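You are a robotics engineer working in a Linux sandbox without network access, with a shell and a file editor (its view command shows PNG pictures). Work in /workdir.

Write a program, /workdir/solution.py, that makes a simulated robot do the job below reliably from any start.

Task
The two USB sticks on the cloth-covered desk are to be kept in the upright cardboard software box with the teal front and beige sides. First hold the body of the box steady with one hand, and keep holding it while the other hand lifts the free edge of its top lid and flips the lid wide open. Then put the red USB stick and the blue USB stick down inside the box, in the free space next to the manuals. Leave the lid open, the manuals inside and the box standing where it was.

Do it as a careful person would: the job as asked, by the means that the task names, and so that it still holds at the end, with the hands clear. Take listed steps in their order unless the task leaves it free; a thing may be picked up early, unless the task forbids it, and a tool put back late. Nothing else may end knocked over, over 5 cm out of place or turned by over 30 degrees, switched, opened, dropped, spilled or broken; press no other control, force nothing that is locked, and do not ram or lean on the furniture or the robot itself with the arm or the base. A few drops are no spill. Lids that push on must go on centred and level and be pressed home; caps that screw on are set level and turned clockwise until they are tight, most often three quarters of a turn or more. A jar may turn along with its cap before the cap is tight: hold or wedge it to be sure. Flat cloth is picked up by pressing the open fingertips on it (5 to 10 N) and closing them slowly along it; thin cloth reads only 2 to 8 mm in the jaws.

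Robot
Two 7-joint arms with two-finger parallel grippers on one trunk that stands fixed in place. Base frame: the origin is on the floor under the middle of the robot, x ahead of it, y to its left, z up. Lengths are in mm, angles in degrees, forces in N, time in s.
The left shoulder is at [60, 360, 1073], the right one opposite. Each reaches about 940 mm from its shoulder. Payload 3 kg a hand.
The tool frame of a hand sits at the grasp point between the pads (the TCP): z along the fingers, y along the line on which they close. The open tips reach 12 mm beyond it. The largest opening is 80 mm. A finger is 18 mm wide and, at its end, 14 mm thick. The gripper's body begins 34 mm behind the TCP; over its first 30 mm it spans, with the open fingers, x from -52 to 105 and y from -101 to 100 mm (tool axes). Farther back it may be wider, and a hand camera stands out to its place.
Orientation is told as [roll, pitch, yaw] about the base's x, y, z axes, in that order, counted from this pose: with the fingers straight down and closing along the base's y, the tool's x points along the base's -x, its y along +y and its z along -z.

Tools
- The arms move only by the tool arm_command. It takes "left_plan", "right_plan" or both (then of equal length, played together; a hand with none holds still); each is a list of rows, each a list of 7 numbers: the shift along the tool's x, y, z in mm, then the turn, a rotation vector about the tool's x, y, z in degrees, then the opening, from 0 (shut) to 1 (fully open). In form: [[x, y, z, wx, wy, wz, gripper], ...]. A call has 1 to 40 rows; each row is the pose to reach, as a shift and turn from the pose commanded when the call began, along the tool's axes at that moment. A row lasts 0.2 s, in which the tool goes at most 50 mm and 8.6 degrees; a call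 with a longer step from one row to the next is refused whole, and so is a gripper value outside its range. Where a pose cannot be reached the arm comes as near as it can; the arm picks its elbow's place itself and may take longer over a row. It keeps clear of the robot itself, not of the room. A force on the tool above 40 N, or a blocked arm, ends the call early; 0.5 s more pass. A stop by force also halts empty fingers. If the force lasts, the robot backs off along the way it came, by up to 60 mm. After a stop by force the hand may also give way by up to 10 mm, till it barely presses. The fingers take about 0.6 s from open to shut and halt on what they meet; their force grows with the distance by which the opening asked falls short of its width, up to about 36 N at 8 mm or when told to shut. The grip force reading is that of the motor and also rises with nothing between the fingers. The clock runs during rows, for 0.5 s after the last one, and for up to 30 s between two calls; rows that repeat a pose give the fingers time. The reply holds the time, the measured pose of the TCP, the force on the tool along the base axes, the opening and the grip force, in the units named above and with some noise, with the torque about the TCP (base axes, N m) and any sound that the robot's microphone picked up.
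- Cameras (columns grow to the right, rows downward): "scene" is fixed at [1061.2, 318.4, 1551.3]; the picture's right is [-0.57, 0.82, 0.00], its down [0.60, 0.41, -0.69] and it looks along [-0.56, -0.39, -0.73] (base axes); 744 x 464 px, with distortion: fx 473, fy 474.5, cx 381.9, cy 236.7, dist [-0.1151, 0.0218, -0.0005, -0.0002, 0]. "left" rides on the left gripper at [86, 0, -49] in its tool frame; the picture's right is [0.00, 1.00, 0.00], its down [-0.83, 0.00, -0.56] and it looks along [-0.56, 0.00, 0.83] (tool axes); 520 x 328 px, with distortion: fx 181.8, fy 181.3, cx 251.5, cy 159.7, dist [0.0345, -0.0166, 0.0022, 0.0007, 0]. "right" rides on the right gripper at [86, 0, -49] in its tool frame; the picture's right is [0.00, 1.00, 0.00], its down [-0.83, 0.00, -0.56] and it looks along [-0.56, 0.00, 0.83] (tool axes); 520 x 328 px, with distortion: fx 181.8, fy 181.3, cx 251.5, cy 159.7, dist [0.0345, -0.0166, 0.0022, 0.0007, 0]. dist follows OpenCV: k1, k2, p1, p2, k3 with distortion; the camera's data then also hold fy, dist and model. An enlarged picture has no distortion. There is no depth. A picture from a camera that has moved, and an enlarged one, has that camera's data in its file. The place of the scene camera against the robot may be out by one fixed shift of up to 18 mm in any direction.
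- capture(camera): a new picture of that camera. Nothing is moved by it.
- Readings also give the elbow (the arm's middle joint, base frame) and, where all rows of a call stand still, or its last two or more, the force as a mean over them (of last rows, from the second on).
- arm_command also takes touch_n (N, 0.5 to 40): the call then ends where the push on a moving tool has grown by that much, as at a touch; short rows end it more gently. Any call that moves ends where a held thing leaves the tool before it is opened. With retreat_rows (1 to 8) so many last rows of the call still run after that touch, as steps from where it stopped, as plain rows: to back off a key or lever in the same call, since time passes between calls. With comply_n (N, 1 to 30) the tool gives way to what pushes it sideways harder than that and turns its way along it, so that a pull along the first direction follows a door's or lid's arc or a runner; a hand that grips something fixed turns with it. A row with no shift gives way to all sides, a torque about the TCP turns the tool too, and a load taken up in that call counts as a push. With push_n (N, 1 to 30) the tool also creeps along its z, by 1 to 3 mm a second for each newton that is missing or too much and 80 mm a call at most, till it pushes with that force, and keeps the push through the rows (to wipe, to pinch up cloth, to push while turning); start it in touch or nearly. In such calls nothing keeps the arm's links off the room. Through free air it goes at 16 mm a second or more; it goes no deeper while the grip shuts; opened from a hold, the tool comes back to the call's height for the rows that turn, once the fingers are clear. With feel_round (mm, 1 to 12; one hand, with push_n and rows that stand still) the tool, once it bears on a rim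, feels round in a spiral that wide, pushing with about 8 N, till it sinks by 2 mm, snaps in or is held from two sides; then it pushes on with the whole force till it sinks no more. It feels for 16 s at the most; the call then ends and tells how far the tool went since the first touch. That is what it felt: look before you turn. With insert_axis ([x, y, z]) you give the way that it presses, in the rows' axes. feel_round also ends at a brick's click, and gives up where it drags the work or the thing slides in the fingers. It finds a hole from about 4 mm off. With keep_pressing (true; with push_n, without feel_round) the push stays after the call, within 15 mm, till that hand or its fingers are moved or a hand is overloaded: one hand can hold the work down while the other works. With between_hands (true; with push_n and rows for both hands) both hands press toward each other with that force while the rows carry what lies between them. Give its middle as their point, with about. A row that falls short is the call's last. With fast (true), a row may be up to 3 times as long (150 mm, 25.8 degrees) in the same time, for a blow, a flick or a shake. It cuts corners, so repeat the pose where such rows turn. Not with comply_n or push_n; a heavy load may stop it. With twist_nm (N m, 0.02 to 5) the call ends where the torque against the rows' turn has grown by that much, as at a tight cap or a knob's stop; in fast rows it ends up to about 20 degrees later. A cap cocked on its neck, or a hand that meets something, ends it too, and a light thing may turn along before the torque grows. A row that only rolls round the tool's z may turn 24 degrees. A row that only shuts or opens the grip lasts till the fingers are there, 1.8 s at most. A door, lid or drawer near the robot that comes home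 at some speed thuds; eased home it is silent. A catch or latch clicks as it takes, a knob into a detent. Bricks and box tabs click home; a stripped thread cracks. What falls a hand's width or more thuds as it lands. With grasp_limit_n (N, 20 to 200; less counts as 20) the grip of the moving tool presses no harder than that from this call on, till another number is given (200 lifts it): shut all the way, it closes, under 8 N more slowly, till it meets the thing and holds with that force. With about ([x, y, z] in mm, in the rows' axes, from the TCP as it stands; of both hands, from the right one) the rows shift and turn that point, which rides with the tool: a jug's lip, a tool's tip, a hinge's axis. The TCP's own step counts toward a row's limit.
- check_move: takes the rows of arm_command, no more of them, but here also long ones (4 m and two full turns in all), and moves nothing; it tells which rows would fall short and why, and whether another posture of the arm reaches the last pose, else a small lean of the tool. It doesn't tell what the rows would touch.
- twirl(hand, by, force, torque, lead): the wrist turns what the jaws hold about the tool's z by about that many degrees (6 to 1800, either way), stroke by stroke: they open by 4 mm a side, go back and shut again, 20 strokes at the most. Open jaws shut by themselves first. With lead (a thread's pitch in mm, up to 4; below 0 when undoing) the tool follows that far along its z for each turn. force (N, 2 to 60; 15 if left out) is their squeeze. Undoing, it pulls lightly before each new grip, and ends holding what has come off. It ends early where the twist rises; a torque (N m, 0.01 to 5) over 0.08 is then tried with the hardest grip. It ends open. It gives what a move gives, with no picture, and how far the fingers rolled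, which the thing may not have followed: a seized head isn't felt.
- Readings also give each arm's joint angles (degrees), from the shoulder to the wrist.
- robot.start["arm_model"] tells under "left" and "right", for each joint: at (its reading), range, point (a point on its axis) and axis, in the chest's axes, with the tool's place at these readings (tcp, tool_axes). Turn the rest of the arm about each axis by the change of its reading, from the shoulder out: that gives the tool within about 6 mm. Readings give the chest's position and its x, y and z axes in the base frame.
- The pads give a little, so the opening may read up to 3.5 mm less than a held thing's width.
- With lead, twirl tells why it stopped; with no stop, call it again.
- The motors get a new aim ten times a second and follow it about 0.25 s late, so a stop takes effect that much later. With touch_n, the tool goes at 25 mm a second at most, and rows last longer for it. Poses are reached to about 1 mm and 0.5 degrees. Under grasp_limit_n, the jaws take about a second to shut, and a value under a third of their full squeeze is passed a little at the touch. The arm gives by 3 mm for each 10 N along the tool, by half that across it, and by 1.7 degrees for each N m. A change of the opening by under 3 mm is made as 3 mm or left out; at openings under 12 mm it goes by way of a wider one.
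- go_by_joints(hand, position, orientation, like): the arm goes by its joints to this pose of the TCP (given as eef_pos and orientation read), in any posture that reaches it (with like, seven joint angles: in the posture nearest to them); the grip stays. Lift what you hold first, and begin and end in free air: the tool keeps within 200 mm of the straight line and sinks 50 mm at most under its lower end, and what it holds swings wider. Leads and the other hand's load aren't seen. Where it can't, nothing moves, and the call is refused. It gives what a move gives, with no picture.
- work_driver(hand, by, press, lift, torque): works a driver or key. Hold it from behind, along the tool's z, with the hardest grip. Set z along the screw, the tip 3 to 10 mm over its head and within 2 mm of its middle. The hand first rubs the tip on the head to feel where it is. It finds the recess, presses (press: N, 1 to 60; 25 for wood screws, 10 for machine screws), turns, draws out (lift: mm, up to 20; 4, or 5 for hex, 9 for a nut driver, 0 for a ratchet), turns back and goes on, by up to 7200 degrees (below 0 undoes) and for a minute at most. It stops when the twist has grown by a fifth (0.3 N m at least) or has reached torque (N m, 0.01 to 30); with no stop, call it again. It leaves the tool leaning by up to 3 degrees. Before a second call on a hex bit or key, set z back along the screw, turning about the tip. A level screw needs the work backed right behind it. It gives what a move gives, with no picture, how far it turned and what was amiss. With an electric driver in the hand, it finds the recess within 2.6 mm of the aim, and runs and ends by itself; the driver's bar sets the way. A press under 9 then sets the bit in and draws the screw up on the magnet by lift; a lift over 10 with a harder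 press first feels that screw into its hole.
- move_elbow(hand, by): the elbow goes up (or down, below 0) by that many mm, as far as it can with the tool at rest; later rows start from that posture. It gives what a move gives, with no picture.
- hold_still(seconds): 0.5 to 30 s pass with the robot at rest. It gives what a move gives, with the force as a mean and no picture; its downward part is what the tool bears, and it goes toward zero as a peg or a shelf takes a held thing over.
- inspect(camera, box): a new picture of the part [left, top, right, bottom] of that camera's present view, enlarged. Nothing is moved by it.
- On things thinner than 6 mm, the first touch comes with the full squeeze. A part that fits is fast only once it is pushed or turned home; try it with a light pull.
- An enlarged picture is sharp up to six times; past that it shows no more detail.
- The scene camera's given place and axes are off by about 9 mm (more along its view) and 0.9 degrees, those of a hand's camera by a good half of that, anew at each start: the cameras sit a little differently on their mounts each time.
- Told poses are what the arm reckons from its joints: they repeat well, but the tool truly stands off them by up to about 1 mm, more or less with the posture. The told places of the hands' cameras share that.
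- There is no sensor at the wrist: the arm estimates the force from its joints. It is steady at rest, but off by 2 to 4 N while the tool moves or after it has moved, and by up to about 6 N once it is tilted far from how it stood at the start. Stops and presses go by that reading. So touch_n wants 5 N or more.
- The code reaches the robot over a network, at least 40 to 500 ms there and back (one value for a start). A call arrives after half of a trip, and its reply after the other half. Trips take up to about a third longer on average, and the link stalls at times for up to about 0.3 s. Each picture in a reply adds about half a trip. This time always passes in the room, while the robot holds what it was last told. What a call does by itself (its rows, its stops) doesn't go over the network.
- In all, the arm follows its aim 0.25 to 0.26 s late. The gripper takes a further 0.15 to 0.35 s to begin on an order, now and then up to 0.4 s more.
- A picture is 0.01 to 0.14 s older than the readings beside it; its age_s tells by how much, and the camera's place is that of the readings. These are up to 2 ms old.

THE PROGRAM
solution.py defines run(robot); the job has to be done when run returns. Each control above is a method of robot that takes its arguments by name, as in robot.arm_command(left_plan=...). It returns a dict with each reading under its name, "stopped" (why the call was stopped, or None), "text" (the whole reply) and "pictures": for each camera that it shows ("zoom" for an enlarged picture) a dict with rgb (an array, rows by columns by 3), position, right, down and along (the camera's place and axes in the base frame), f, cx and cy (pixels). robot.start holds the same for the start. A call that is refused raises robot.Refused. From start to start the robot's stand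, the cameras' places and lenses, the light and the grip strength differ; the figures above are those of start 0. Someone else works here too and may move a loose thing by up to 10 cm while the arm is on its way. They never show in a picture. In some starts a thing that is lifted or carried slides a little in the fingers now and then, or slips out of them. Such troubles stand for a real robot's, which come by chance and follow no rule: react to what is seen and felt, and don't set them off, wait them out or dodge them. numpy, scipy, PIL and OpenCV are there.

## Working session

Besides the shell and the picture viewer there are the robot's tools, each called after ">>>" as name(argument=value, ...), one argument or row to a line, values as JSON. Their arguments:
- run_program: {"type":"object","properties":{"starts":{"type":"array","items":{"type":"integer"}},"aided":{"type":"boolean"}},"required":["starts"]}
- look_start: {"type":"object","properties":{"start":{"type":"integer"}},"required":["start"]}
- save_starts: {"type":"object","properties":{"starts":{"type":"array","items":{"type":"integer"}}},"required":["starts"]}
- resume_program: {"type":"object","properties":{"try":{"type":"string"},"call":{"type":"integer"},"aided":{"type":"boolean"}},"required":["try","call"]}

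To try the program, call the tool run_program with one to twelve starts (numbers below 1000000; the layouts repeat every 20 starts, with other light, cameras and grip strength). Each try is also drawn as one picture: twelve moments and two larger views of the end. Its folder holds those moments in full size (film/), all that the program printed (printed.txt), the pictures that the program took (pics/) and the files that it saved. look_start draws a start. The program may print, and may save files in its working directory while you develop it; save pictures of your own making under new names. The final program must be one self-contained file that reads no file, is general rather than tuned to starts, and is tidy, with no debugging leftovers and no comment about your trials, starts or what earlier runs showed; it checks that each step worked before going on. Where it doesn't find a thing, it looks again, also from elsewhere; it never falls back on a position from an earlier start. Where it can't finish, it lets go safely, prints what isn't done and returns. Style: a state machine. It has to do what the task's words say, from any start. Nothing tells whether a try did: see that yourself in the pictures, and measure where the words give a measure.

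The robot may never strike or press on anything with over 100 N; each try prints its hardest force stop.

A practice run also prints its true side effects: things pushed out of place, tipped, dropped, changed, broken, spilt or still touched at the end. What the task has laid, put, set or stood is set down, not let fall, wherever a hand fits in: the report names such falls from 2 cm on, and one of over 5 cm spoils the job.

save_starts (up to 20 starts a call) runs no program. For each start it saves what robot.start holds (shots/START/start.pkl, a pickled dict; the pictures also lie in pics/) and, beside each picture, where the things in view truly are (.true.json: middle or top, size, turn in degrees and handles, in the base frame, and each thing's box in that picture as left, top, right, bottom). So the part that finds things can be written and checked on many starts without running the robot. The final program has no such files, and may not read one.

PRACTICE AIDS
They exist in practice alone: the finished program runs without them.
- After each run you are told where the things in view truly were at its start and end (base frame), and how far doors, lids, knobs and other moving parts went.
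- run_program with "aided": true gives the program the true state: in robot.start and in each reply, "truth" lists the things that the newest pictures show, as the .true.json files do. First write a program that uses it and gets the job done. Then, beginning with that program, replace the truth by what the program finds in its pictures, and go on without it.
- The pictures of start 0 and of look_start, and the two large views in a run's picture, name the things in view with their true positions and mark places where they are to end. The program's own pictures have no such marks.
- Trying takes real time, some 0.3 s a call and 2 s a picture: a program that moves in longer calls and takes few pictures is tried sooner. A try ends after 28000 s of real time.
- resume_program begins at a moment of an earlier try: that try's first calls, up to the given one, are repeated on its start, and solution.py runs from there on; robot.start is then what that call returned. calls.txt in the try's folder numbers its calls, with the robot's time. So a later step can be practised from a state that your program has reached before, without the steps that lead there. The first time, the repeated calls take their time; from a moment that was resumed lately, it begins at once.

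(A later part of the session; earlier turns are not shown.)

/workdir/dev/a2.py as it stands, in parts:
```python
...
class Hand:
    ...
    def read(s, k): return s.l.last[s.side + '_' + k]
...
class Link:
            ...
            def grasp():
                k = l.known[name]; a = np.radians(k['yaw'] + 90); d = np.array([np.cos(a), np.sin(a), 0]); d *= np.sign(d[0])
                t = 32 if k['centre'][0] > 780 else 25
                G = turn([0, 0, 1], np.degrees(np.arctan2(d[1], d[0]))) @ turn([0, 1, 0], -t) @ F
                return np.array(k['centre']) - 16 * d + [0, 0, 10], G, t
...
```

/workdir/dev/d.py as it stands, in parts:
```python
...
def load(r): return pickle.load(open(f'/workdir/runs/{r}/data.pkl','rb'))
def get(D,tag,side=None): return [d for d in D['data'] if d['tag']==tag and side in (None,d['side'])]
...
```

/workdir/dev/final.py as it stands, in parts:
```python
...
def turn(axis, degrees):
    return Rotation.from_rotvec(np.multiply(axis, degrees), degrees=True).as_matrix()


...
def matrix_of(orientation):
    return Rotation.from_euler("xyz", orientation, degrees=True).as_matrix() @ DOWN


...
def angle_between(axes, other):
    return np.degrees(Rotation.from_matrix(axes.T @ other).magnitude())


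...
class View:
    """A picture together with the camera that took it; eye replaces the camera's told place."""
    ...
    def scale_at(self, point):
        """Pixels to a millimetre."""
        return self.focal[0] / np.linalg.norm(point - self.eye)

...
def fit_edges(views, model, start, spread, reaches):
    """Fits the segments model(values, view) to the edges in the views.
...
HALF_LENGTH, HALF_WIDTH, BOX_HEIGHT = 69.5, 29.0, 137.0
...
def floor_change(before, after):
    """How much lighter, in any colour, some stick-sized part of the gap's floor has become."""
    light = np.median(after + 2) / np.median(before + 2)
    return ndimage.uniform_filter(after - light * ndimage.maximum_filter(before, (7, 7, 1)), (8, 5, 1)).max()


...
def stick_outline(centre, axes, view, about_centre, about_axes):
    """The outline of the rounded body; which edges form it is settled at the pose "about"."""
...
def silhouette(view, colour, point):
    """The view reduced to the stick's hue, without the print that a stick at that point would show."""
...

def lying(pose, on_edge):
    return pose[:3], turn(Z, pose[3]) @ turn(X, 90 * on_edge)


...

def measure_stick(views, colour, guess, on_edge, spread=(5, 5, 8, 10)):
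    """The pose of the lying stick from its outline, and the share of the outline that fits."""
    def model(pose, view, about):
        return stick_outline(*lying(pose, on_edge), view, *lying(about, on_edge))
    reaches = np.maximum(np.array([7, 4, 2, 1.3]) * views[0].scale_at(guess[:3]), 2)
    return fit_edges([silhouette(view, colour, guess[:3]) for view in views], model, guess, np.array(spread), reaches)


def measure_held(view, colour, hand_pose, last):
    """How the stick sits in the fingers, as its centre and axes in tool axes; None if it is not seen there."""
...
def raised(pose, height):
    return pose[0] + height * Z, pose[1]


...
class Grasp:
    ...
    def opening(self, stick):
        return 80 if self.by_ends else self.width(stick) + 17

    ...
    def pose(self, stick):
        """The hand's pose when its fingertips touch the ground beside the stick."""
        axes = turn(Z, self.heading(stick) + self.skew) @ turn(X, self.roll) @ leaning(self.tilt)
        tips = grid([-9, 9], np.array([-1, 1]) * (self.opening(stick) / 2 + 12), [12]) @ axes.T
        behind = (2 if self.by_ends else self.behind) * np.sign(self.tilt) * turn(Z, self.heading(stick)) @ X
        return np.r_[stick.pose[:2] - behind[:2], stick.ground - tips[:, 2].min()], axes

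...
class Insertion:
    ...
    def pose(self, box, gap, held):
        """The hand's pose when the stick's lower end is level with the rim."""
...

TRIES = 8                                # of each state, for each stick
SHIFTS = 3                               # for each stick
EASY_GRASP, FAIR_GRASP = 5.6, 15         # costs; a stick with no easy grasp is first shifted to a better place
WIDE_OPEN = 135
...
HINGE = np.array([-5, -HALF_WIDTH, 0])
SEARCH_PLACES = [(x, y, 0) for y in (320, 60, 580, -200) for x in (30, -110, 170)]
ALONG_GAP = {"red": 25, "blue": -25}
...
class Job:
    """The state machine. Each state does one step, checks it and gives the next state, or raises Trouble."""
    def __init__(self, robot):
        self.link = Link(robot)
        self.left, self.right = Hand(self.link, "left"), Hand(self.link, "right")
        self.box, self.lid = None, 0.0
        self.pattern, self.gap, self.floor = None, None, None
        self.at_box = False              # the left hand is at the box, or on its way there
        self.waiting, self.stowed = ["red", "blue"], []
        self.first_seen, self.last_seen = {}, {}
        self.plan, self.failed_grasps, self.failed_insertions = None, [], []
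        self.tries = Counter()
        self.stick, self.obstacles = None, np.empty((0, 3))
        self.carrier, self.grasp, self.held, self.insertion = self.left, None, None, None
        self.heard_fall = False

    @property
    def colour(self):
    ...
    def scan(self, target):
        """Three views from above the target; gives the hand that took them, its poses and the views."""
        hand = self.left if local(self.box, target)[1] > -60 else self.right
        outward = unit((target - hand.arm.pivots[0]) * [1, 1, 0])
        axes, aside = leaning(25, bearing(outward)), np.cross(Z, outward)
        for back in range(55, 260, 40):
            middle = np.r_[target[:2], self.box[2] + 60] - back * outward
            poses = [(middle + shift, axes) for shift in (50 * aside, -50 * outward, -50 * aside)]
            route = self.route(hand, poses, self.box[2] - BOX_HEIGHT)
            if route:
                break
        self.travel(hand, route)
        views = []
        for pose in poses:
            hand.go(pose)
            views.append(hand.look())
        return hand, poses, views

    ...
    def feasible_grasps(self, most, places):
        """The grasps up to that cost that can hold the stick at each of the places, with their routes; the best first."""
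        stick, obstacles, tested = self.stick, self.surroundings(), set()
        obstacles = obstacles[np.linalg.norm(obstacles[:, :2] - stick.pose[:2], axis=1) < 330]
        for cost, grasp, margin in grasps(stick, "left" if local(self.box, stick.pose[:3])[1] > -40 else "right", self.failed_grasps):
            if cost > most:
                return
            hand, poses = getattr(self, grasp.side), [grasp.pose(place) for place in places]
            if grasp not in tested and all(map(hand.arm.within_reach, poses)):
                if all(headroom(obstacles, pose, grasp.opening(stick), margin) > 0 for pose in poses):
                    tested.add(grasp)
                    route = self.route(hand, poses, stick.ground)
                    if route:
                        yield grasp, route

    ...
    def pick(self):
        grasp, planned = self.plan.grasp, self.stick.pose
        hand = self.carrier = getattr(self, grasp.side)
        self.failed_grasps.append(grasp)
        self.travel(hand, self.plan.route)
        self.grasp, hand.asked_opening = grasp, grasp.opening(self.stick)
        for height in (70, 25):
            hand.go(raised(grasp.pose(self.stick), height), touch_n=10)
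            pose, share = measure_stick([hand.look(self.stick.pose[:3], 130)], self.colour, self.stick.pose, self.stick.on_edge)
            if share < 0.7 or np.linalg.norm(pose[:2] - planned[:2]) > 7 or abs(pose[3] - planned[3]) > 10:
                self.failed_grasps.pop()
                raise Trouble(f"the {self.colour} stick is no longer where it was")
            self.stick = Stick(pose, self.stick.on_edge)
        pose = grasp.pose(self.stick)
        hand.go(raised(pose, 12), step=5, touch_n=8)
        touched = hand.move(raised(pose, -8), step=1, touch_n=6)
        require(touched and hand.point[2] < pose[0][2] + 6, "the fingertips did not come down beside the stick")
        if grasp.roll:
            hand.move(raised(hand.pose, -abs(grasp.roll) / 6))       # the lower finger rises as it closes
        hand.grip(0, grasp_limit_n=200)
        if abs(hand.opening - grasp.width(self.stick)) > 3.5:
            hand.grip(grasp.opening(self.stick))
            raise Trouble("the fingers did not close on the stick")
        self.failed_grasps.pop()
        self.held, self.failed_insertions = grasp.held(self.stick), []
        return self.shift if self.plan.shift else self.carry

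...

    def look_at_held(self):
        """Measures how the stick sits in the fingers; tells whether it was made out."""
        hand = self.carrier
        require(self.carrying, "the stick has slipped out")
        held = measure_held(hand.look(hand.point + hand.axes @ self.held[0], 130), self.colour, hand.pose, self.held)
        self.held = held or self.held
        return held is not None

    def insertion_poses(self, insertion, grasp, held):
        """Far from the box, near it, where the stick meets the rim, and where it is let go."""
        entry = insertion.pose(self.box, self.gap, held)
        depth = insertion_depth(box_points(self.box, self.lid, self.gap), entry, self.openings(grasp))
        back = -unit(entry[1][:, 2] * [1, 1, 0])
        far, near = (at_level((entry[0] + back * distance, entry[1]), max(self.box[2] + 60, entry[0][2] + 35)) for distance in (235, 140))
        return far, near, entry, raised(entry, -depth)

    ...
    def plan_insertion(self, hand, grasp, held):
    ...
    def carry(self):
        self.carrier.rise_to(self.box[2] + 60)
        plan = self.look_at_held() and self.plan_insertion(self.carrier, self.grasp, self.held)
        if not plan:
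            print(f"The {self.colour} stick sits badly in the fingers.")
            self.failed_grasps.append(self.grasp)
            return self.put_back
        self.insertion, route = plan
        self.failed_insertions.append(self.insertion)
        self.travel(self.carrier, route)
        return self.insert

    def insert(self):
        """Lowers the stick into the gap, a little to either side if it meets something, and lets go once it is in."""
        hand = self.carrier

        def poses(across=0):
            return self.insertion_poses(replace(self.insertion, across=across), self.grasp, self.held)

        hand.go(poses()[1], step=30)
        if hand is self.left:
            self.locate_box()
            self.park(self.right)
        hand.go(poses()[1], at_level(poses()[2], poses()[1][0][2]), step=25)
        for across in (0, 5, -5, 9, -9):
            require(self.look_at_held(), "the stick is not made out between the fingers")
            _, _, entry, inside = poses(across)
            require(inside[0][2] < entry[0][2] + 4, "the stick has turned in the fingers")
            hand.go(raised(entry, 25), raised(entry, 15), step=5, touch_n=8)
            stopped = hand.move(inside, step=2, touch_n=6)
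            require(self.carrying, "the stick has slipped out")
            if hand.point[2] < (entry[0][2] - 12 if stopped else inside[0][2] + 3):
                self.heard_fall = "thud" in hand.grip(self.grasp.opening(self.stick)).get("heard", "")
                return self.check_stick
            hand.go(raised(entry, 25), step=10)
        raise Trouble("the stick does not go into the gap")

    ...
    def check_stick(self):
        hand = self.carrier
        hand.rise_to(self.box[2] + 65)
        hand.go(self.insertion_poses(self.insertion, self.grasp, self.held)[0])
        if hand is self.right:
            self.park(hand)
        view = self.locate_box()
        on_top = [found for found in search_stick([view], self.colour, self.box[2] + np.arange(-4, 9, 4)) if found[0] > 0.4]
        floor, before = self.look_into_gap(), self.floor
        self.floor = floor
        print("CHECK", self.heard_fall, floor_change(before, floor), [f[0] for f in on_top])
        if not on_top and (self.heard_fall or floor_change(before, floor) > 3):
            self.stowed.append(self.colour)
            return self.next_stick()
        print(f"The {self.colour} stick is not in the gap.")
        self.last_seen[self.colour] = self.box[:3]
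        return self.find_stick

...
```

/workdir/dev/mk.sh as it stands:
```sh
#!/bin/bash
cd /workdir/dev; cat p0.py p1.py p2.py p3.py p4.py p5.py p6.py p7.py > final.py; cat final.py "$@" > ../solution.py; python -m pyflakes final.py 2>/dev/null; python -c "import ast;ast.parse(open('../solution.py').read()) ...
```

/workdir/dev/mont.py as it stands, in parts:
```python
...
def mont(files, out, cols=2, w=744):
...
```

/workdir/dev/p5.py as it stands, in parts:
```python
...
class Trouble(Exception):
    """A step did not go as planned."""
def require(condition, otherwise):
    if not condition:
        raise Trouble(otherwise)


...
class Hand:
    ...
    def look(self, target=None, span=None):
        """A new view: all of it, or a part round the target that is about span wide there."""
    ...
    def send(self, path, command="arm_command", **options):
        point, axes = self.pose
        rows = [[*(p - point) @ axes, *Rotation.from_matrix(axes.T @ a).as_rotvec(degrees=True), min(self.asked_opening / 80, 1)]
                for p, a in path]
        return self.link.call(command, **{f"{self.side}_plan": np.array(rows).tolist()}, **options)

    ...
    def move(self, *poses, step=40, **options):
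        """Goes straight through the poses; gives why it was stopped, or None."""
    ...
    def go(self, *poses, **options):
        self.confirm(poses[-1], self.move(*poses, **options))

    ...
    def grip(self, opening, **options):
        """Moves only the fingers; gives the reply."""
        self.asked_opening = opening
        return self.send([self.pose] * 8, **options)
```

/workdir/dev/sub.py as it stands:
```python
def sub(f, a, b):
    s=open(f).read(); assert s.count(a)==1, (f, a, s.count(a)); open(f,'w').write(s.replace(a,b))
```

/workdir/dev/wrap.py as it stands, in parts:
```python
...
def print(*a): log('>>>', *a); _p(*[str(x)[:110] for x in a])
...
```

```bash
cd /workdir/dev; python - <<'E'
from sub import sub
sub('p3.py','''def lying(pose, on_edge):
    return pose[:3], turn(Z, pose[3]) @ turn(X, 90 * on_edge)
''','''def lying(pose, on_edge, slope=0.0):
    return pose[:3], turn(Z, pose[3]) @ turn(Y, slope) @ turn(X, 90 * on_edge)
''')
s=open('p3.py').read()
a=s.index('def measure_stick(')
s=s[:a]+'''def measure_stick(views, colour, guess, on_edge):
    """The pose of the lying stick from its outline, and the share of the outline that fits.

    It is taken to lie level, unless it fits much better propped up at one end.
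    """
    def model(values, view, about):
        return stick_outline(*lying(values, on_edge, values[4]), view, *lying(about, on_edge, about[4]))

    def fit(slope):
        values, share = fit_edges(plain, model, [*guess, slope], np.array([5, 5, 8, 10, 5 if slope else 0.1]), reaches)
        return values[:4], share - 0.1 * bool(slope)

    plain = [silhouette(view, colour, guess[:3]) for view in views]
    reaches = np.maximum(np.array([7, 4, 2, 1.3]) * views[0].scale_at(guess[:3]), 2)
    level = fit(0)
    return level if level[1] > 0.8 else max(level, fit(-15), fit(15), key=lambda found: found[1])
'''
open('p3.py','w').write(s)
sub('p7.py','TRIES = 8 ','TRIES = 12')
sub('p7.py','SEARCH_PLACES = [(x, y, 0) for','SEARCH_PLACES = [(x, y, -BOX_HEIGHT) for')
sub('p7.py','''        self.heard_fall = False

''','''
''')
sub('p7.py','middle = np.r_[target[:2], self.box[2] + 60] - back * outward','middle = np.r_[target[:2], max(self.box[2] + 60, target[2] + 140)] - back * outward')
sub('p7.py','''        obstacles = obstacles[np.linalg.norm(obstacles[:, :2] - stick.pose[:2], axis=1) < 330]
''','''        obstacles = obstacles[(np.linalg.norm(obstacles[:, :2] - stick.pose[:2], axis=1) < 330) & (obstacles[:, 2] > stick.ground + 7)]
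''')
sub('p7.py','''        touched = hand.move(raised(pose, -8), step=1, touch_n=6)
        require(touched and hand.point[2] < pose[0][2] + 6, "the fingertips did not come down beside the stick")
''','''        hand.move(raised(pose, -6), step=1, touch_n=6)
        require(hand.point[2] < pose[0][2] + 5, "the fingertips did not come down beside the stick")
''')
s=open('p7.py').read()
a=s.index('    def look_at_held(self'); b=s.index('    def insertion_poses(self')
s=s[:a]+'''    def sits_well(self):
        """Measures how the stick sits in the fingers; tells whether that is good enough to go on."""
        hand = self.carrier
        require(self.carrying, "the stick has slipped out")
        centre, body = self.grasp.held(self.stick)
        held = measure_held(hand.look(hand.point + hand.axes @ self.held[0], 130), self.colour, hand.pose, self.held)
        self.held = held or self.held
        downward = -self.grasp.pose(self.stick)[1][2]
        firm = held is not None and (held[0] - centre) @ downward < 4.5 and angle_between(body, held[1]) < 8
        return firm or self.tries[self.put_back, self.colour] >= REGRIPS

'''+s[b:]
open('p7.py','w').write(s)
sub('p7.py','''SHIFTS = 3                               # for each stick
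''','''SHIFTS, REGRIPS = 3, 3                   # for each stick
''')
sub('p7.py','''        plan = self.look_at_held() and self.plan_insertion(self.carrier, self.grasp, self.held)
        if not plan:
            print(f"The {self.colour} stick sits badly in the fingers.")
            self.failed_grasps.append(self.grasp)
            return self.put_back
''','''        if not self.sits_well():
            print(f"The {self.colour} stick has slid in the fingers.")
            return self.put_back
        plan = self.plan_insertion(self.carrier, self.grasp, self.held)
        if not plan:
            print(f"The {self.colour} stick cannot be put in as it is held.")
            self.failed_grasps.append(self.grasp)
            return self.put_back
''')
sub('p7.py','''require(self.look_at_held(), "the stick is not made out between the fingers")''','''require(self.sits_well(), "the stick has slid in the fingers")''')
sub('p7.py','''                self.heard_fall = "thud" in hand.grip(self.grasp.opening(self.stick)).get("heard", "")
''','''                hand.grip(self.grasp.opening(self.stick))
''')
sub('p7.py','''        self.heard_fall = False
        self.last_seen[self.colour] = self.carrier.point
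''','''        self.last_seen[self.colour] = np.r_[self.carrier.point[:2], self.stick.pose[2]]
''')
sub('p7.py','''        print("CHECK", self.heard_fall, floor_change(before, floor), [f[0] for f in on_top])
        if not on_top and (self.heard_fall or floor_change(before, floor) > 3):
''','''        if not on_top and floor_change(before, floor) > 3:
''')
sub('p5.py','''        """Moves only the fingers; gives the reply."""
        self.asked_opening = opening
        return self.send(''','''        self.asked_opening = opening
        self.send(''')
E
sed -n '/def check_stick/,/def withdraw/p' p7.py; ./mk.sh wrap.py; cat > t37.py <<'E'
from d import *
exec(open('final.py').read())
def V(d,D):
    R=d['read']; s=d['side']; return View(d['cam'],np.array(R[s+'_eef_pos'])+matrix_of(R[s+'_orientation'])@D['mount'][s])
D=load('020_start19'); F=[d for d in D['data'] if d['tag'] in('find_stick.look','find_stick')]
ims=[]
for k in (4,6):
  for e in (False,True): print(measure_stick([V(F[k],D),V(F[k+1],D)],'red',np.array([[724,-76,758,54.],[684,-268,944,-68.]][k//6]),e))
  ims+=[np.ascontiguousarray(F[j]['cam']['rgb'][:,:,::-1]) for j in (k,k+1)]
H=[d for d in D['data'] if 'look_at_held' in d['tag']]
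ims+=[np.ascontiguousarray(H[j]['cam']['rgb'][:,:,::-1]) for j in (0,2)]
mont(ims,'m.png',3,400)
E
python t37.py
```

```text
    def check_stick(self):
        hand = self.carrier
        hand.rise_to(self.box[2] + 65)
        hand.go(self.insertion_poses(self.insertion, self.grasp, self.held)[0])
        if hand is self.right:
            self.park(hand)
        view = self.locate_box()
        on_top = [found for found in search_stick([view], self.colour, self.box[2] + np.arange(-4, 9, 4)) if found[0] > 0.4]
        floor, before = self.look_into_gap(), self.floor
        self.floor = floor
        if not on_top and floor_change(before, floor) > 3:
            self.stowed.append(self.colour)
            return self.next_stick()
        print(f"The {self.colour} stick is not in the gap.")
        self.last_seen[self.colour] = self.box[:3]
        return self.find_stick

    def withdraw(self):
1406 final.py
(array([721.7, -76.6, 758.8,  52.8]), np.float32(0.95454544))
(array([725.3, -79.5, 751. ,  52. ]), np.float32(0.52809405))
(array([ 682.5, -268.4,  942.3,  -66.8]), np.float32(0.94314665))
(array([ 681.8, -267.1,  947.6,  -66.4]), np.float32(0.37800694))
```

View /workdir/dev/m.png

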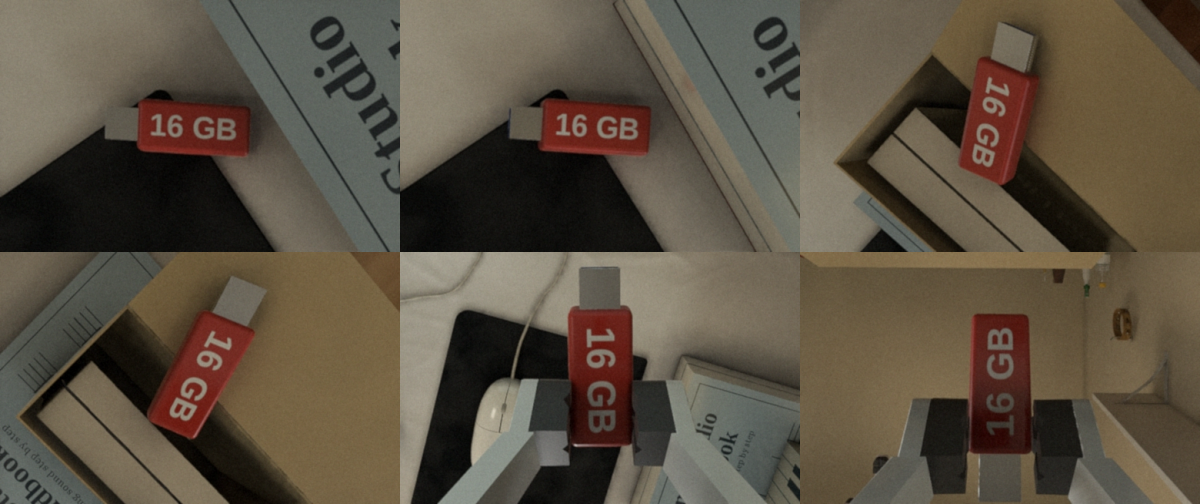

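```bash
cd /workdir/dev; cat > x5.py <<'E'

import os as _os
_rng = np.random.default_rng(int.from_bytes(_os.urandom(4), 'little')); _done = Counter()
_ins = Job.insert
def insert(self):
    h = self.carrier
    if _done[self.colour] < 1:
        _done[self.colour] += 1
        far, near, entry, inside = self.insertion_poses(self.insertion, self.grasp, self.held)
        kind = _rng.choice(['top', 'lid', 'near', 'far'], p=[.4, .2, .25, .15]) if self.colour == 'red' else _rng.choice(['top', 'near', 'far'])
        _p('DROP', kind)
        if kind != 'far': h.go(near)
        if kind in ('top', 'lid'): h.go((entry[0] + [0, 16 if kind == 'top' else -14, 35], entry[1]), (entry[0] + [0, 16 if kind == 'top' else -14, 12], entry[1]), step=20)
        h.grip(35); h.grip(0)
        raise Trouble('dropped')
    return _ins(self)
Job.insert = insert
E
./mk.sh wrap.py x5.py
```

```text
1406 final.py
```

>>> run_program(
  starts=[0,1,8,14,15],
  aided=true,
)

```text
start 0: the program ran to its end; ended at 266 s after 141 calls; force stops 0; side effects: none; picture: runs/021_start0/film.png
truly, at the start (base frame, mm): software box middle [700.0, -239.0, 868.0], turned 180.0 degrees; software box lid middle [700.0, -239.0, 937.0], turned to -0.0 degrees (shut 0.0, open 170.0); usb stick middle [865.0, 0.0, 755.0], turned -90.0 degrees; usb stick middle [625.0, 180.0, 755.0], turned -90.0 degrees; handbook cover middle [711.0, -220.0, 799.0], turned to -0.0 degrees (shut 0.0, open 175.0); handbook middle [710.0, -220.0, 787.0], turned -91.0 degrees; left mouse button middle [710.0, 74.0, 774.0], slid to -0.0 (shut 0.0, open 1.0)
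truly, at the end (base frame, mm): software box middle [700.0, -240.0, 868.0], turned 180.0 degrees; software box lid middle [699.0, -298.0, 944.0], turned to 165.8 degrees (shut 0.0, open 170.0); usb stick middle [674.0, -258.0, 831.0], turned 0.0 degrees; usb stick middle [724.0, -259.0, 831.0], turned -1.0 degrees; right mouse button middle [713.0, 44.0, 774.0], slid to -0.0 (shut 0.0, open 1.0); left mouse button middle [710.0, 74.0, 774.0], slid to -0.0 (shut 0.0, open 1.0); manual middle [700.0, -224.0, 867.0], turned 180.0 degrees; computer mouse middle [677.0, 55.0, 770.0], turned -84.0 degrees; mouse mat middle [663.0, 32.0, 751.0], turned -90.0 degrees; manual middle [700.0, -240.0, 867.0], turned 180.0 degrees; handbook cover middle [711.0, -220.0, 799.0], turned to -0.0 degrees (shut 0.0, open 175.0); handbook middle [710.0, -220.0, 787.0], turned -91.0 degrees; mouse cord middle [844.0, 108.0, 753.0]; course book cover middle [710.0, -221.0, 775.0], turned to -0.0 degrees (shut 0.0, open 175.0); course book middle [710.0, -221.0, 762.0], turned -91.0 degrees; keypad minus key middle [742.0, 249.0, 764.0], slid to -0.0 (shut 0.0, open 2.0)
truly, parts that move: software box lid turns from 0 (shut) to 170 (open) degrees: -0 at the start, -0 to 165.8 on the way, 165.8 at the end; handbook cover turns from 0 (shut) to 175 (open) degrees: -0 at the start, -0 to -0 on the way, -0 at the end; left mouse button slides from 0 (shut) to 1 (open) mm: -0 at the start, -0 to -0 on the way, -0 at the end; right mouse button slides from 0 (shut) to 1 (open) mm: -0 at the start, -0 to -0 on the way, -0 at the end; scroll wheel turns from 0 (shut) to 360 (open) degrees: -0 at the start, -0 to -0 on the way, -0 at the end; keypad enter key slides from 0 (shut) to 2 (open)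 mm: -0 at the start, -0 to -0 on the way, -0 at the end; keypad dot key slides from 0 (shut) to 2 (open) mm: -0 at the start, -0 to -0 on the way, -0 at the end; keypad plus key slides from 0 (shut) to 2 (open) mm: -0 at the start, -0 to -0 on the way, -0 at the end
plan [859.   1. 750.  -0.]  left 0 28 -8 0 10 
DROP top
insert: dropped
plan [618. 181. 753.  -0.]  left 0 28 0 0 10 
DROP top
insert: dropped
Done: the lid is open and both sticks are in the box.
t 266.2

start 1: the program ran to its end; ended at 295 s after 195 calls; force stops 0; side effects: none; picture: runs/021_start1/film.png
truly, at the start (base frame, mm): software box middle [650.0, -289.0, 868.0], turned 180.0 degrees; software box lid middle [650.0, -289.0, 937.0], turned to -0.0 degrees (shut 0.0, open 170.0); usb stick middle [815.0, -50.0, 755.0], turned -90.0 degrees; usb stick middle [575.0, 130.0, 755.0], turned -90.0 degrees
truly, at the end (base frame, mm): software box middle [650.0, -291.0, 868.0], turned -179.0 degrees; software box lid middle [651.0, -348.0, 945.0], turned to 165.2 degrees (shut 0.0, open 170.0); usb stick middle [624.0, -308.0, 831.0], turned 1.0 degrees; usb stick middle [624.0, -304.0, 885.0], turned 1.0 degrees; right mouse button middle [663.0, -6.0, 774.0], slid to -0.0 (shut 0.0, open 1.0); computer mouse middle [627.0, 5.0, 770.0], turned -84.0 degrees; left mouse button middle [660.0, 24.0, 774.0], slid to -0.0 (shut 0.0, open 1.0); manual middle [650.0, -274.0, 867.0], turned -179.0 degrees; mouse mat middle [613.0, -18.0, 751.0], turned -90.0 degrees; manual middle [650.0, -291.0, 867.0], turned -179.0 degrees; handbook cover middle [661.0, -270.0, 799.0], turned to -0.0 degrees (shut 0.0, open 175.0); handbook middle [660.0, -270.0, 787.0],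 turned -91.0 degrees; course book cover middle [660.0, -271.0, 775.0], turned to -0.0 degrees (shut 0.0, open 175.0); course book middle [660.0, -271.0, 762.0], turned -91.0 degrees; mouse cord middle [794.0, 58.0, 753.0]; keypad enter key middle [645.0, 197.0, 759.0], slid to -0.0 (shut 0.0, open 2.0)
truly, parts that move: software box lid turns from 0 (shut) to 170 (open) degrees: -0 at the start, -0 to 165.2 on the way, 165.2 at the end; handbook cover turns from 0 (shut) to 175 (open) degrees: -0 at the start, -0 to -0 on the way, -0 at the end; course book cover turns from 0 (shut) to 175 (open) degrees: -0 at the start, -0 to -0 on the way, -0 at the end; right mouse button slides from 0 (shut) to 1 (open) mm: -0 at the start, -0 to -0 on the way, -0 at the end; scroll wheel turns from 0 (shut) to 360 (open) degrees: -0 at the start, -0 to -0 on the way, -0 at the end; left mouse button slides from 0 (shut) to 1 (open) mm: -0 at the start, -0 to -0 on the way, -0 at the end; keypad enter key slides from 0 (shut) to 2 (open) mm: -0 at the start, -0 to -0 on the way, -0 at the end; keypad dot key slides from 0 (shut) to 2 (open) mm: -0 at the start, -0 to -0 on the way, -0 at the end
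plan [810. -51. 758.   0.]  left 0 28 8 0 10 
DROP top
insert: dropped
plan [570. 131. 755.   0.]  left 0 28 0 0 10 
DROP near
insert: dropped
plan [ 580. -119.  760.  -38.]  left 0 28 0 0 10 
Done: the lid is open and both sticks are in the box.
t 294.9

start 8: the program ran to its end; ended at 318 s after 266 calls; force stops 0; side effects: none; picture: runs/021_start8/film.png
truly, at the start (base frame, mm): software box middle [650.0, -239.0, 868.0], turned 180.0 degrees; software box lid middle [650.0, -239.0, 937.0], turned to -0.0 degrees (shut 0.0, open 170.0); usb stick middle [815.0, 0.0, 755.0], turned -90.0 degrees; usb stick middle [575.0, 180.0, 755.0], turned -90.0 degrees
truly, at the end (base frame, mm): software box middle [650.0, -238.0, 868.0], turned 179.0 degrees; software box lid middle [649.0, -295.0, 945.0], turned to 164.4 degrees (shut 0.0, open 170.0); usb stick middle [678.0, -113.0, 827.0], turned -2.0 degrees; usb stick middle [675.0, -254.0, 831.0], turned -1.0 degrees; right mouse button middle [663.0, 44.0, 774.0], slid to -0.0 (shut 0.0, open 1.0); left mouse button middle [660.0, 74.0, 774.0], slid to -0.0 (shut 0.0, open 1.0); manual middle [650.0, -222.0, 867.0], turned 179.0 degrees; computer mouse middle [627.0, 55.0, 770.0], turned -84.0 degrees; mouse mat middle [613.0, 32.0, 751.0], turned -90.0 degrees; manual middle [650.0, -238.0, 867.0], turned 179.0 degrees; handbook cover middle [661.0, -220.0, 799.0], turned to -0.0 degrees (shut 0.0, open 175.0); handbook middle [660.0, -220.0, 787.0], turned -91.0 degrees; mouse cord middle [794.0, 109.0, 753.0]; course book cover middle [660.0, -221.0, 775.0], turned to -0.0 degrees (shut 0.0, open 175.0); course book middle [660.0, -221.0, 762.0], turned -91.0 degrees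; keypad minus key middle [692.0, 249.0, 764.0], slid to -0.0 (shut 0.0, open 2.0)
truly, parts that move: software box lid turns from 0 (shut) to 170 (open) degrees: -0 at the start, -0 to 164.4 on the way, 164.4 at the end; handbook cover turns from 0 (shut) to 175 (open) degrees: -0 at the start, -0 to -0 on the way, -0 at the end; right mouse button slides from 0 (shut) to 1 (open) mm: -0 at the start, -0 to -0 on the way, -0 at the end; scroll wheel turns from 0 (shut) to 360 (open) degrees: -0 at the start, -0 to -0 on the way, -0 at the end; left mouse button slides from 0 (shut) to 1 (open) mm: -0 at the start, -0 to -0 on the way, -0 at the end; keypad enter key slides from 0 (shut) to 2 (open) mm: -0 at the start, -0 to -0 on the way, -0 at the end; keypad dot key slides from 0 (shut) to 2 (open) mm: -0 at the start, -0 to -0 on the way, -0 at the end; keypad plus key slides from 0 (shut) to 2 (open) mm: -0 at the start, -0 to -0 on the way, -0 at the end
plan [810.  -0. 761.   0.]  left 0 28 8 0 10 
DROP near
insert: dropped
find_stick: the red stick did not stay where it was
find_stick: the red stick did not stay where it was
find_stick: the red stick did not stay where it was
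find_stick: the red stick did not stay where it was
find_stick: the red stick did not stay where it was
find_stick: the red stick did not stay where it was
find_stick: the red stick did not stay where it was
find_stick: the red stick did not stay where it was
find_stick: the red stick did not stay where it was
find_stick: the red stick did not stay where it was
find_stick: the red stick did not stay where it was
find_stick: given up
plan [570. 181. 758.   0.]  left 0 28 0 0 10 
DROP top
insert: dropped
Not done: put the red stick in the box
t 318.4

start 14: the program ran to its end; ended at 880 s after 660 calls; force stops 0; side effects: none; picture: runs/021_start14/film.png
truly, at the start (base frame, mm): software box middle [650.0, -239.0, 868.0], turned 180.0 degrees; software box lid middle [650.0, -239.0, 937.0], turned to -0.0 degrees (shut 0.0, open 170.0); usb stick middle [815.0, 0.0, 755.0], turned -90.0 degrees; usb stick middle [575.0, 180.0, 755.0], turned -90.0 degrees; monitor screen middle [1017.0, 250.0, 1033.0], turned to -0.0 degrees (shut -6.0, open 15.0); left mouse button middle [660.0, 74.0, 774.0], slid to -0.0 (shut 0.0, open 1.0); keypad star key middle [710.0, 250.0, 765.0], slid to -0.0 (shut 0.0, open 2.0); keypad minus key middle [692.0, 249.0, 764.0], slid to -0.0 (shut 0.0, open 2.0); macro four key middle [726.0, 251.0, 767.0], slid to -0.0 (shut 0.0, open 2.0); keypad plus key middle [673.0, 248.0, 762.0], slid to -0.0 (shut 0.0, open 2.0); keypad slash key middle [709.0, 269.0, 765.0], slid to -0.0 (shut 0.0, open 2.0); keypad nine key middle [691.0, 268.0, 764.0], slid to -0.0 (shut 0.0, open 2.0); keypad enter key middle [645.0, 247.0, 759.0], slid to -0.0 (shut 0.0, open 2.0); macro three key middle [725.0, 270.0, 767.0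], slid to -0.0 (shut 0.0, open 2.0); keypad six key middle [672.0, 267.0, 762.0], slid to -0.0 (shut 0.0, open 2.0); right mouse button middle [663.0, 44.0, 774.0], slid to -0.0 (shut 0.0, open 1.0)
truly, at the end (base frame, mm): software box middle [650.0, -240.0, 868.0], turned 180.0 degrees; software box lid middle [650.0, -297.0, 945.0], turned to 164.3 degrees (shut 0.0, open 170.0); usb stick middle [674.0, -169.0, 805.0], turned 0.0 degrees; usb stick middle [625.0, -18.0, 780.0], turned 0.0 degrees
truly, parts that move: software box lid turns from 0 (shut) to 170 (open) degrees: -0 at the start, -0 to 164.3 on the way, 164.3 at the end; monitor screen turns from -6 (shut) to 15 (open) degrees: -0 at the start, -0 to -0 on the way, -0 at the end; left mouse button slides from 0 (shut) to 1 (open) mm: -0 at the start, -0 to -0 on the way, -0 at the end; keypad star key slides from 0 (shut) to 2 (open) mm: -0 at the start, -0 to -0 on the way, -0 at the end; keypad minus key slides from 0 (shut) to 2 (open) mm: -0 at the start, -0 to -0 on the way, -0 at the end; macro four key slides from 0 (shut) to 2 (open) mm: -0 at the start, -0 to -0 on the way, -0 at the end; keypad plus key slides from 0 (shut) to 2 (open) mm: -0 at the start, -0 to -0 on the way, -0 at the end; keypad slash key slides from 0 (shut) to 2 (open) mm: -0 at the start, -0 to -0 on the way, -0 at the end
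plan [810.  -2. 754.  -0.]  left 0 28 8 0 10 
pick: the red stick is no longer where it was
plan [812. -89. 755. -26.]  right 0 12 16 0 -10 [811. -28. 755.  -8.]
plan [811. -32. 758.   8.]  left 0 20 0 0 10 
DROP top
insert: dropped
The red stick is not in the gap.
plan [ 675. -175.  807.  -64.]  left 2 -20 -8 0 18 
The red stick has slid in the fingers.
plan [ 673. -177.  804.  -73.]  left 2 -20 -16 0 10 
The red stick has slid in the fingers.
plan [ 673. -176.  807.   89.]  left 0 -20 0 0 10 
carry: go_by_joints was refused: it found no way there; nothing moved
carry: go_by_joints was refused: it found no way there; nothing moved
carry: go_by_joints was refused: it found no way there; nothing moved
carry: go_by_joints was refused: it found no way there; nothing moved
carry: go_by_joints was refused: it found no way there; nothing moved
carry: go_by_joints was refused: it found no way there; nothing moved
The red stick cannot be put in as it is held.
choose: no grasp reaches the red stick
choose: no grasp reaches the red stick
choose: no grasp reaches the red stick
choose: no grasp reaches the red stick
choose: no grasp reaches the red stick
choose: no grasp reaches the red stick
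find_stick: given up
plan [571. 178. 757.  -0.]  left 0 28 0 0 10 
DROP far
insert: dropped
find_stick: the blue stick did not stay where it was
The blue stick is not found.
Not done: put the red stick in the box, put the blue stick in the box
t 879.9

start 15: the program ran to its end; ended at 677 s after 373 calls; force stops 0; side effects: none; picture: runs/021_start15/film.png
truly, at the start (base frame, mm): software box middle [650.0, -239.0, 868.0], turned 180.0 degrees; software box lid middle [650.0, -239.0, 937.0], turned to -0.0 degrees (shut 0.0, open 170.0); usb stick middle [815.0, 0.0, 755.0], turned -90.0 degrees; usb stick middle [575.0, 180.0, 755.0], turned -90.0 degrees
truly, at the end (base frame, mm): software box middle [650.0, -240.0, 868.0], turned 179.0 degrees; software box lid middle [649.0, -296.0, 946.0], turned to 162.8 degrees (shut 0.0, open 170.0); usb stick middle [637.0, -116.0, 809.0], turned -13.0 degrees; usb stick middle [512.0, 215.0, 755.0], turned -90.0 degrees; keypad zero key middle [633.0, 293.0, 759.0], slid to -0.0 (shut 0.0, open 2.0); right key middle [631.0, 329.0, 759.0], slid to -0.0 (shut 0.0, open 2.0); keypad dot key middle [634.0, 265.0, 759.0], slid to -0.0 (shut 0.0, open 2.0); down key middle [630.0, 348.0, 759.0], slid to -0.0 (shut 0.0, open 2.0); left key middle [629.0, 367.0, 759.0], slid to -0.0 (shut 0.0, open 2.0); keypad one key middle [651.0, 304.0, 760.0], slid to -0.0 (shut 0.0, open 2.0); keypad two key middle [652.0, 285.0, 760.0], slid to -0.0 (shut 0.0, open 2.0); keypad enter key middle [645.0, 247.0, 759.0], slid to -0.0 (shut 0.0, open 2.0); keypad three key middle [653.0, 266.0, 760.0], slid to -0.0 (shut 0.0, open 2.0); up key middle [649.0, 349.0, 760.0], slid to -0.0 (shut 0.0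, open 2.0); second ctrl key middle [627.0, 400.0, 759.0], slid to -0.0 (shut 0.0, open 2.0); keypad four key middle [670.0, 305.0, 762.0], slid to -0.0 (shut 0.0, open 2.0)
truly, parts that move: software box lid turns from 0 (shut) to 170 (open) degrees: -0 at the start, -0 to 162.8 on the way, 162.8 at the end; handbook cover turns from 0 (shut) to 175 (open) degrees: -0 at the start, -0 to -0 on the way, -0 at the end; right mouse button slides from 0 (shut) to 1 (open) mm: -0 at the start, -0 to -0 on the way, -0 at the end; scroll wheel turns from 0 (shut) to 360 (open) degrees: -0 at the start, -0 to -0 on the way, -0 at the end; left mouse button slides from 0 (shut) to 1 (open) mm: -0 at the start, -0 to -0 on the way, -0 at the end; keypad enter key slides from 0 (shut) to 2 (open) mm: -0 at the start, -0 to -0 on the way, -0 at the end; keypad dot key slides from 0 (shut) to 2 (open) mm: -0 at the start, -0 to -0 on the way, -0 at the end; keypad plus key slides from 0 (shut) to 2 (open) mm: -0 at the start, -0 to -0 on the way, -0 at the end
plan [808.  -1. 755.   0.]  left 0 28 8 0 10 
DROP near
insert: dropped
plan [ 629. -116.  812.    1.] edge left 3 28 0 0 10 
pick: the red stick is no longer where it was
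plan [ 629. -117.  811.    1.] edge left 3 28 0 0 10 
pick: the red stick is no longer where it was
plan [ 629. -116.  812.    1.] edge left 3 28 0 0 10 
pick: the red stick is no longer where it was
plan [ 629. -116.  810.    1.] edge left 3 28 0 0 10 
pick: the red stick is no longer where it was
plan [ 629. -117.  811.    1.] edge left 3 28 0 0 10 
pick: the red stick is no longer where it was
plan [ 629. -116.  809.    1.] edge left 3 28 0 0 10 
pick: the red stick is no longer where it was
plan [ 629. -117.  812.    1.] edge left 3 28 0 0 10 
pick: the red stick is no longer where it was
plan [ 629. -117.  813.    1.] edge left 3 28 0 0 10 
pick: the red stick is no longer where it was
plan [ 629. -117.  814.    1.] edge left 3 28 0 0 10 
pick: the red stick is no longer where it was
plan [ 629. -117.  812.    1.] edge left 3 28 0 0 10 
pick: the red stick is no longer where it was
plan [ 629. -117.  808.    1.] edge left 3 28 0 0 10 
pick: the red stick is no longer where it was
find_stick: given up
plan [568. 180. 758.   0.]  left 0 28 0 0 10 
pick: the blue stick is no longer where it was
find_stick: the left hand cannot reach its aim
find_stick: the left hand cannot reach its aim
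find_stick: the left hand cannot reach its aim
find_stick: the left hand cannot reach its aim
find_stick: the left hand cannot reach its aim
find_stick: the left hand cannot reach its aim
find_stick: the left hand cannot reach its aim
find_stick: the left hand cannot reach its aim
find_stick: the left hand cannot reach its aim
find_stick: the left hand cannot reach its aim
find_stick: the left hand cannot reach its aim
find_stick: given up
Not done: put the red stick in the box, put the blue stick in the box
t 676.7
```

```bash
cd /workdir; ls dev runs | head -120; cat dev/mk.sh; wc -l dev/p?.py
```

```text
dev:
a1.py
a2.py
a3.py
d.py
dm.py
e1.py
e2.py
e3.py
e4.py
e5.py
e6.py
final.py
k1.py
k2.py
k3.py
k4.py
lg.sh
lib.py
m.png
m0.png
m1.png
m2.png
m3.png
mk.sh
mont.py
ob.py
old4
p0.py
p1.py
p2.py
p3.py
p4.py
p5.py
p6.py
p7.py
pr.sh
sub.py
t1.py
t10.py
t11.py
t12.py
t13.py
t14.py
t15.py
t16.py
t17.py
t18.py
t19.py
t2.py
t20.py
t21.py
t22.py
t23.py
t24.py
t25.py
t26.py
t27.py
t28.py
t29.py
t3.py
t30.py
t31.py
t32.py
t33.py
t34.py
t35.py
t36.py
t37.py
t4.py
t5.py
t6.py
t7.py
t8.py
t9.py
wrap.py
x1.py
x2.py
x3.py
x4.py
x5.py

runs:
002_start0
003_start0
004_start0
005_start0
006_start0
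007_start0
008_start1
008_start3
009_start0
009_start1
009_start2
009_start4
009_start5
009_start6
010_start0
011_start0
011_start1
011_start3
012_start0
013_start0
013_start1
013_start3
014_start0
014_start1
014_start2
014_start4
015_start2
016_start2
017_start2
018_start10
018_start11
018_start2
018_start7
018_start8
018_start9
019_start0
019_start1
#!/bin/bash
cd /workdir/dev; cat p0.py p1.py p2.py p3.py p4.py p5.py p6.py p7.py > final.py; cat final.py "$@" > ../solution.py; python -m pyflakes final.py 2>/dev/null; python -c "import ast;ast.parse(open('../solution.py').read())"; wc -l final.py
   80 dev/p0.py
  173 dev/p1.py
  172 dev/p2.py
   97 dev/p3.py
   79 dev/p4.py
  189 dev/p5.py
  138 dev/p6.py
  478 dev/p7.py
 1406 total
```

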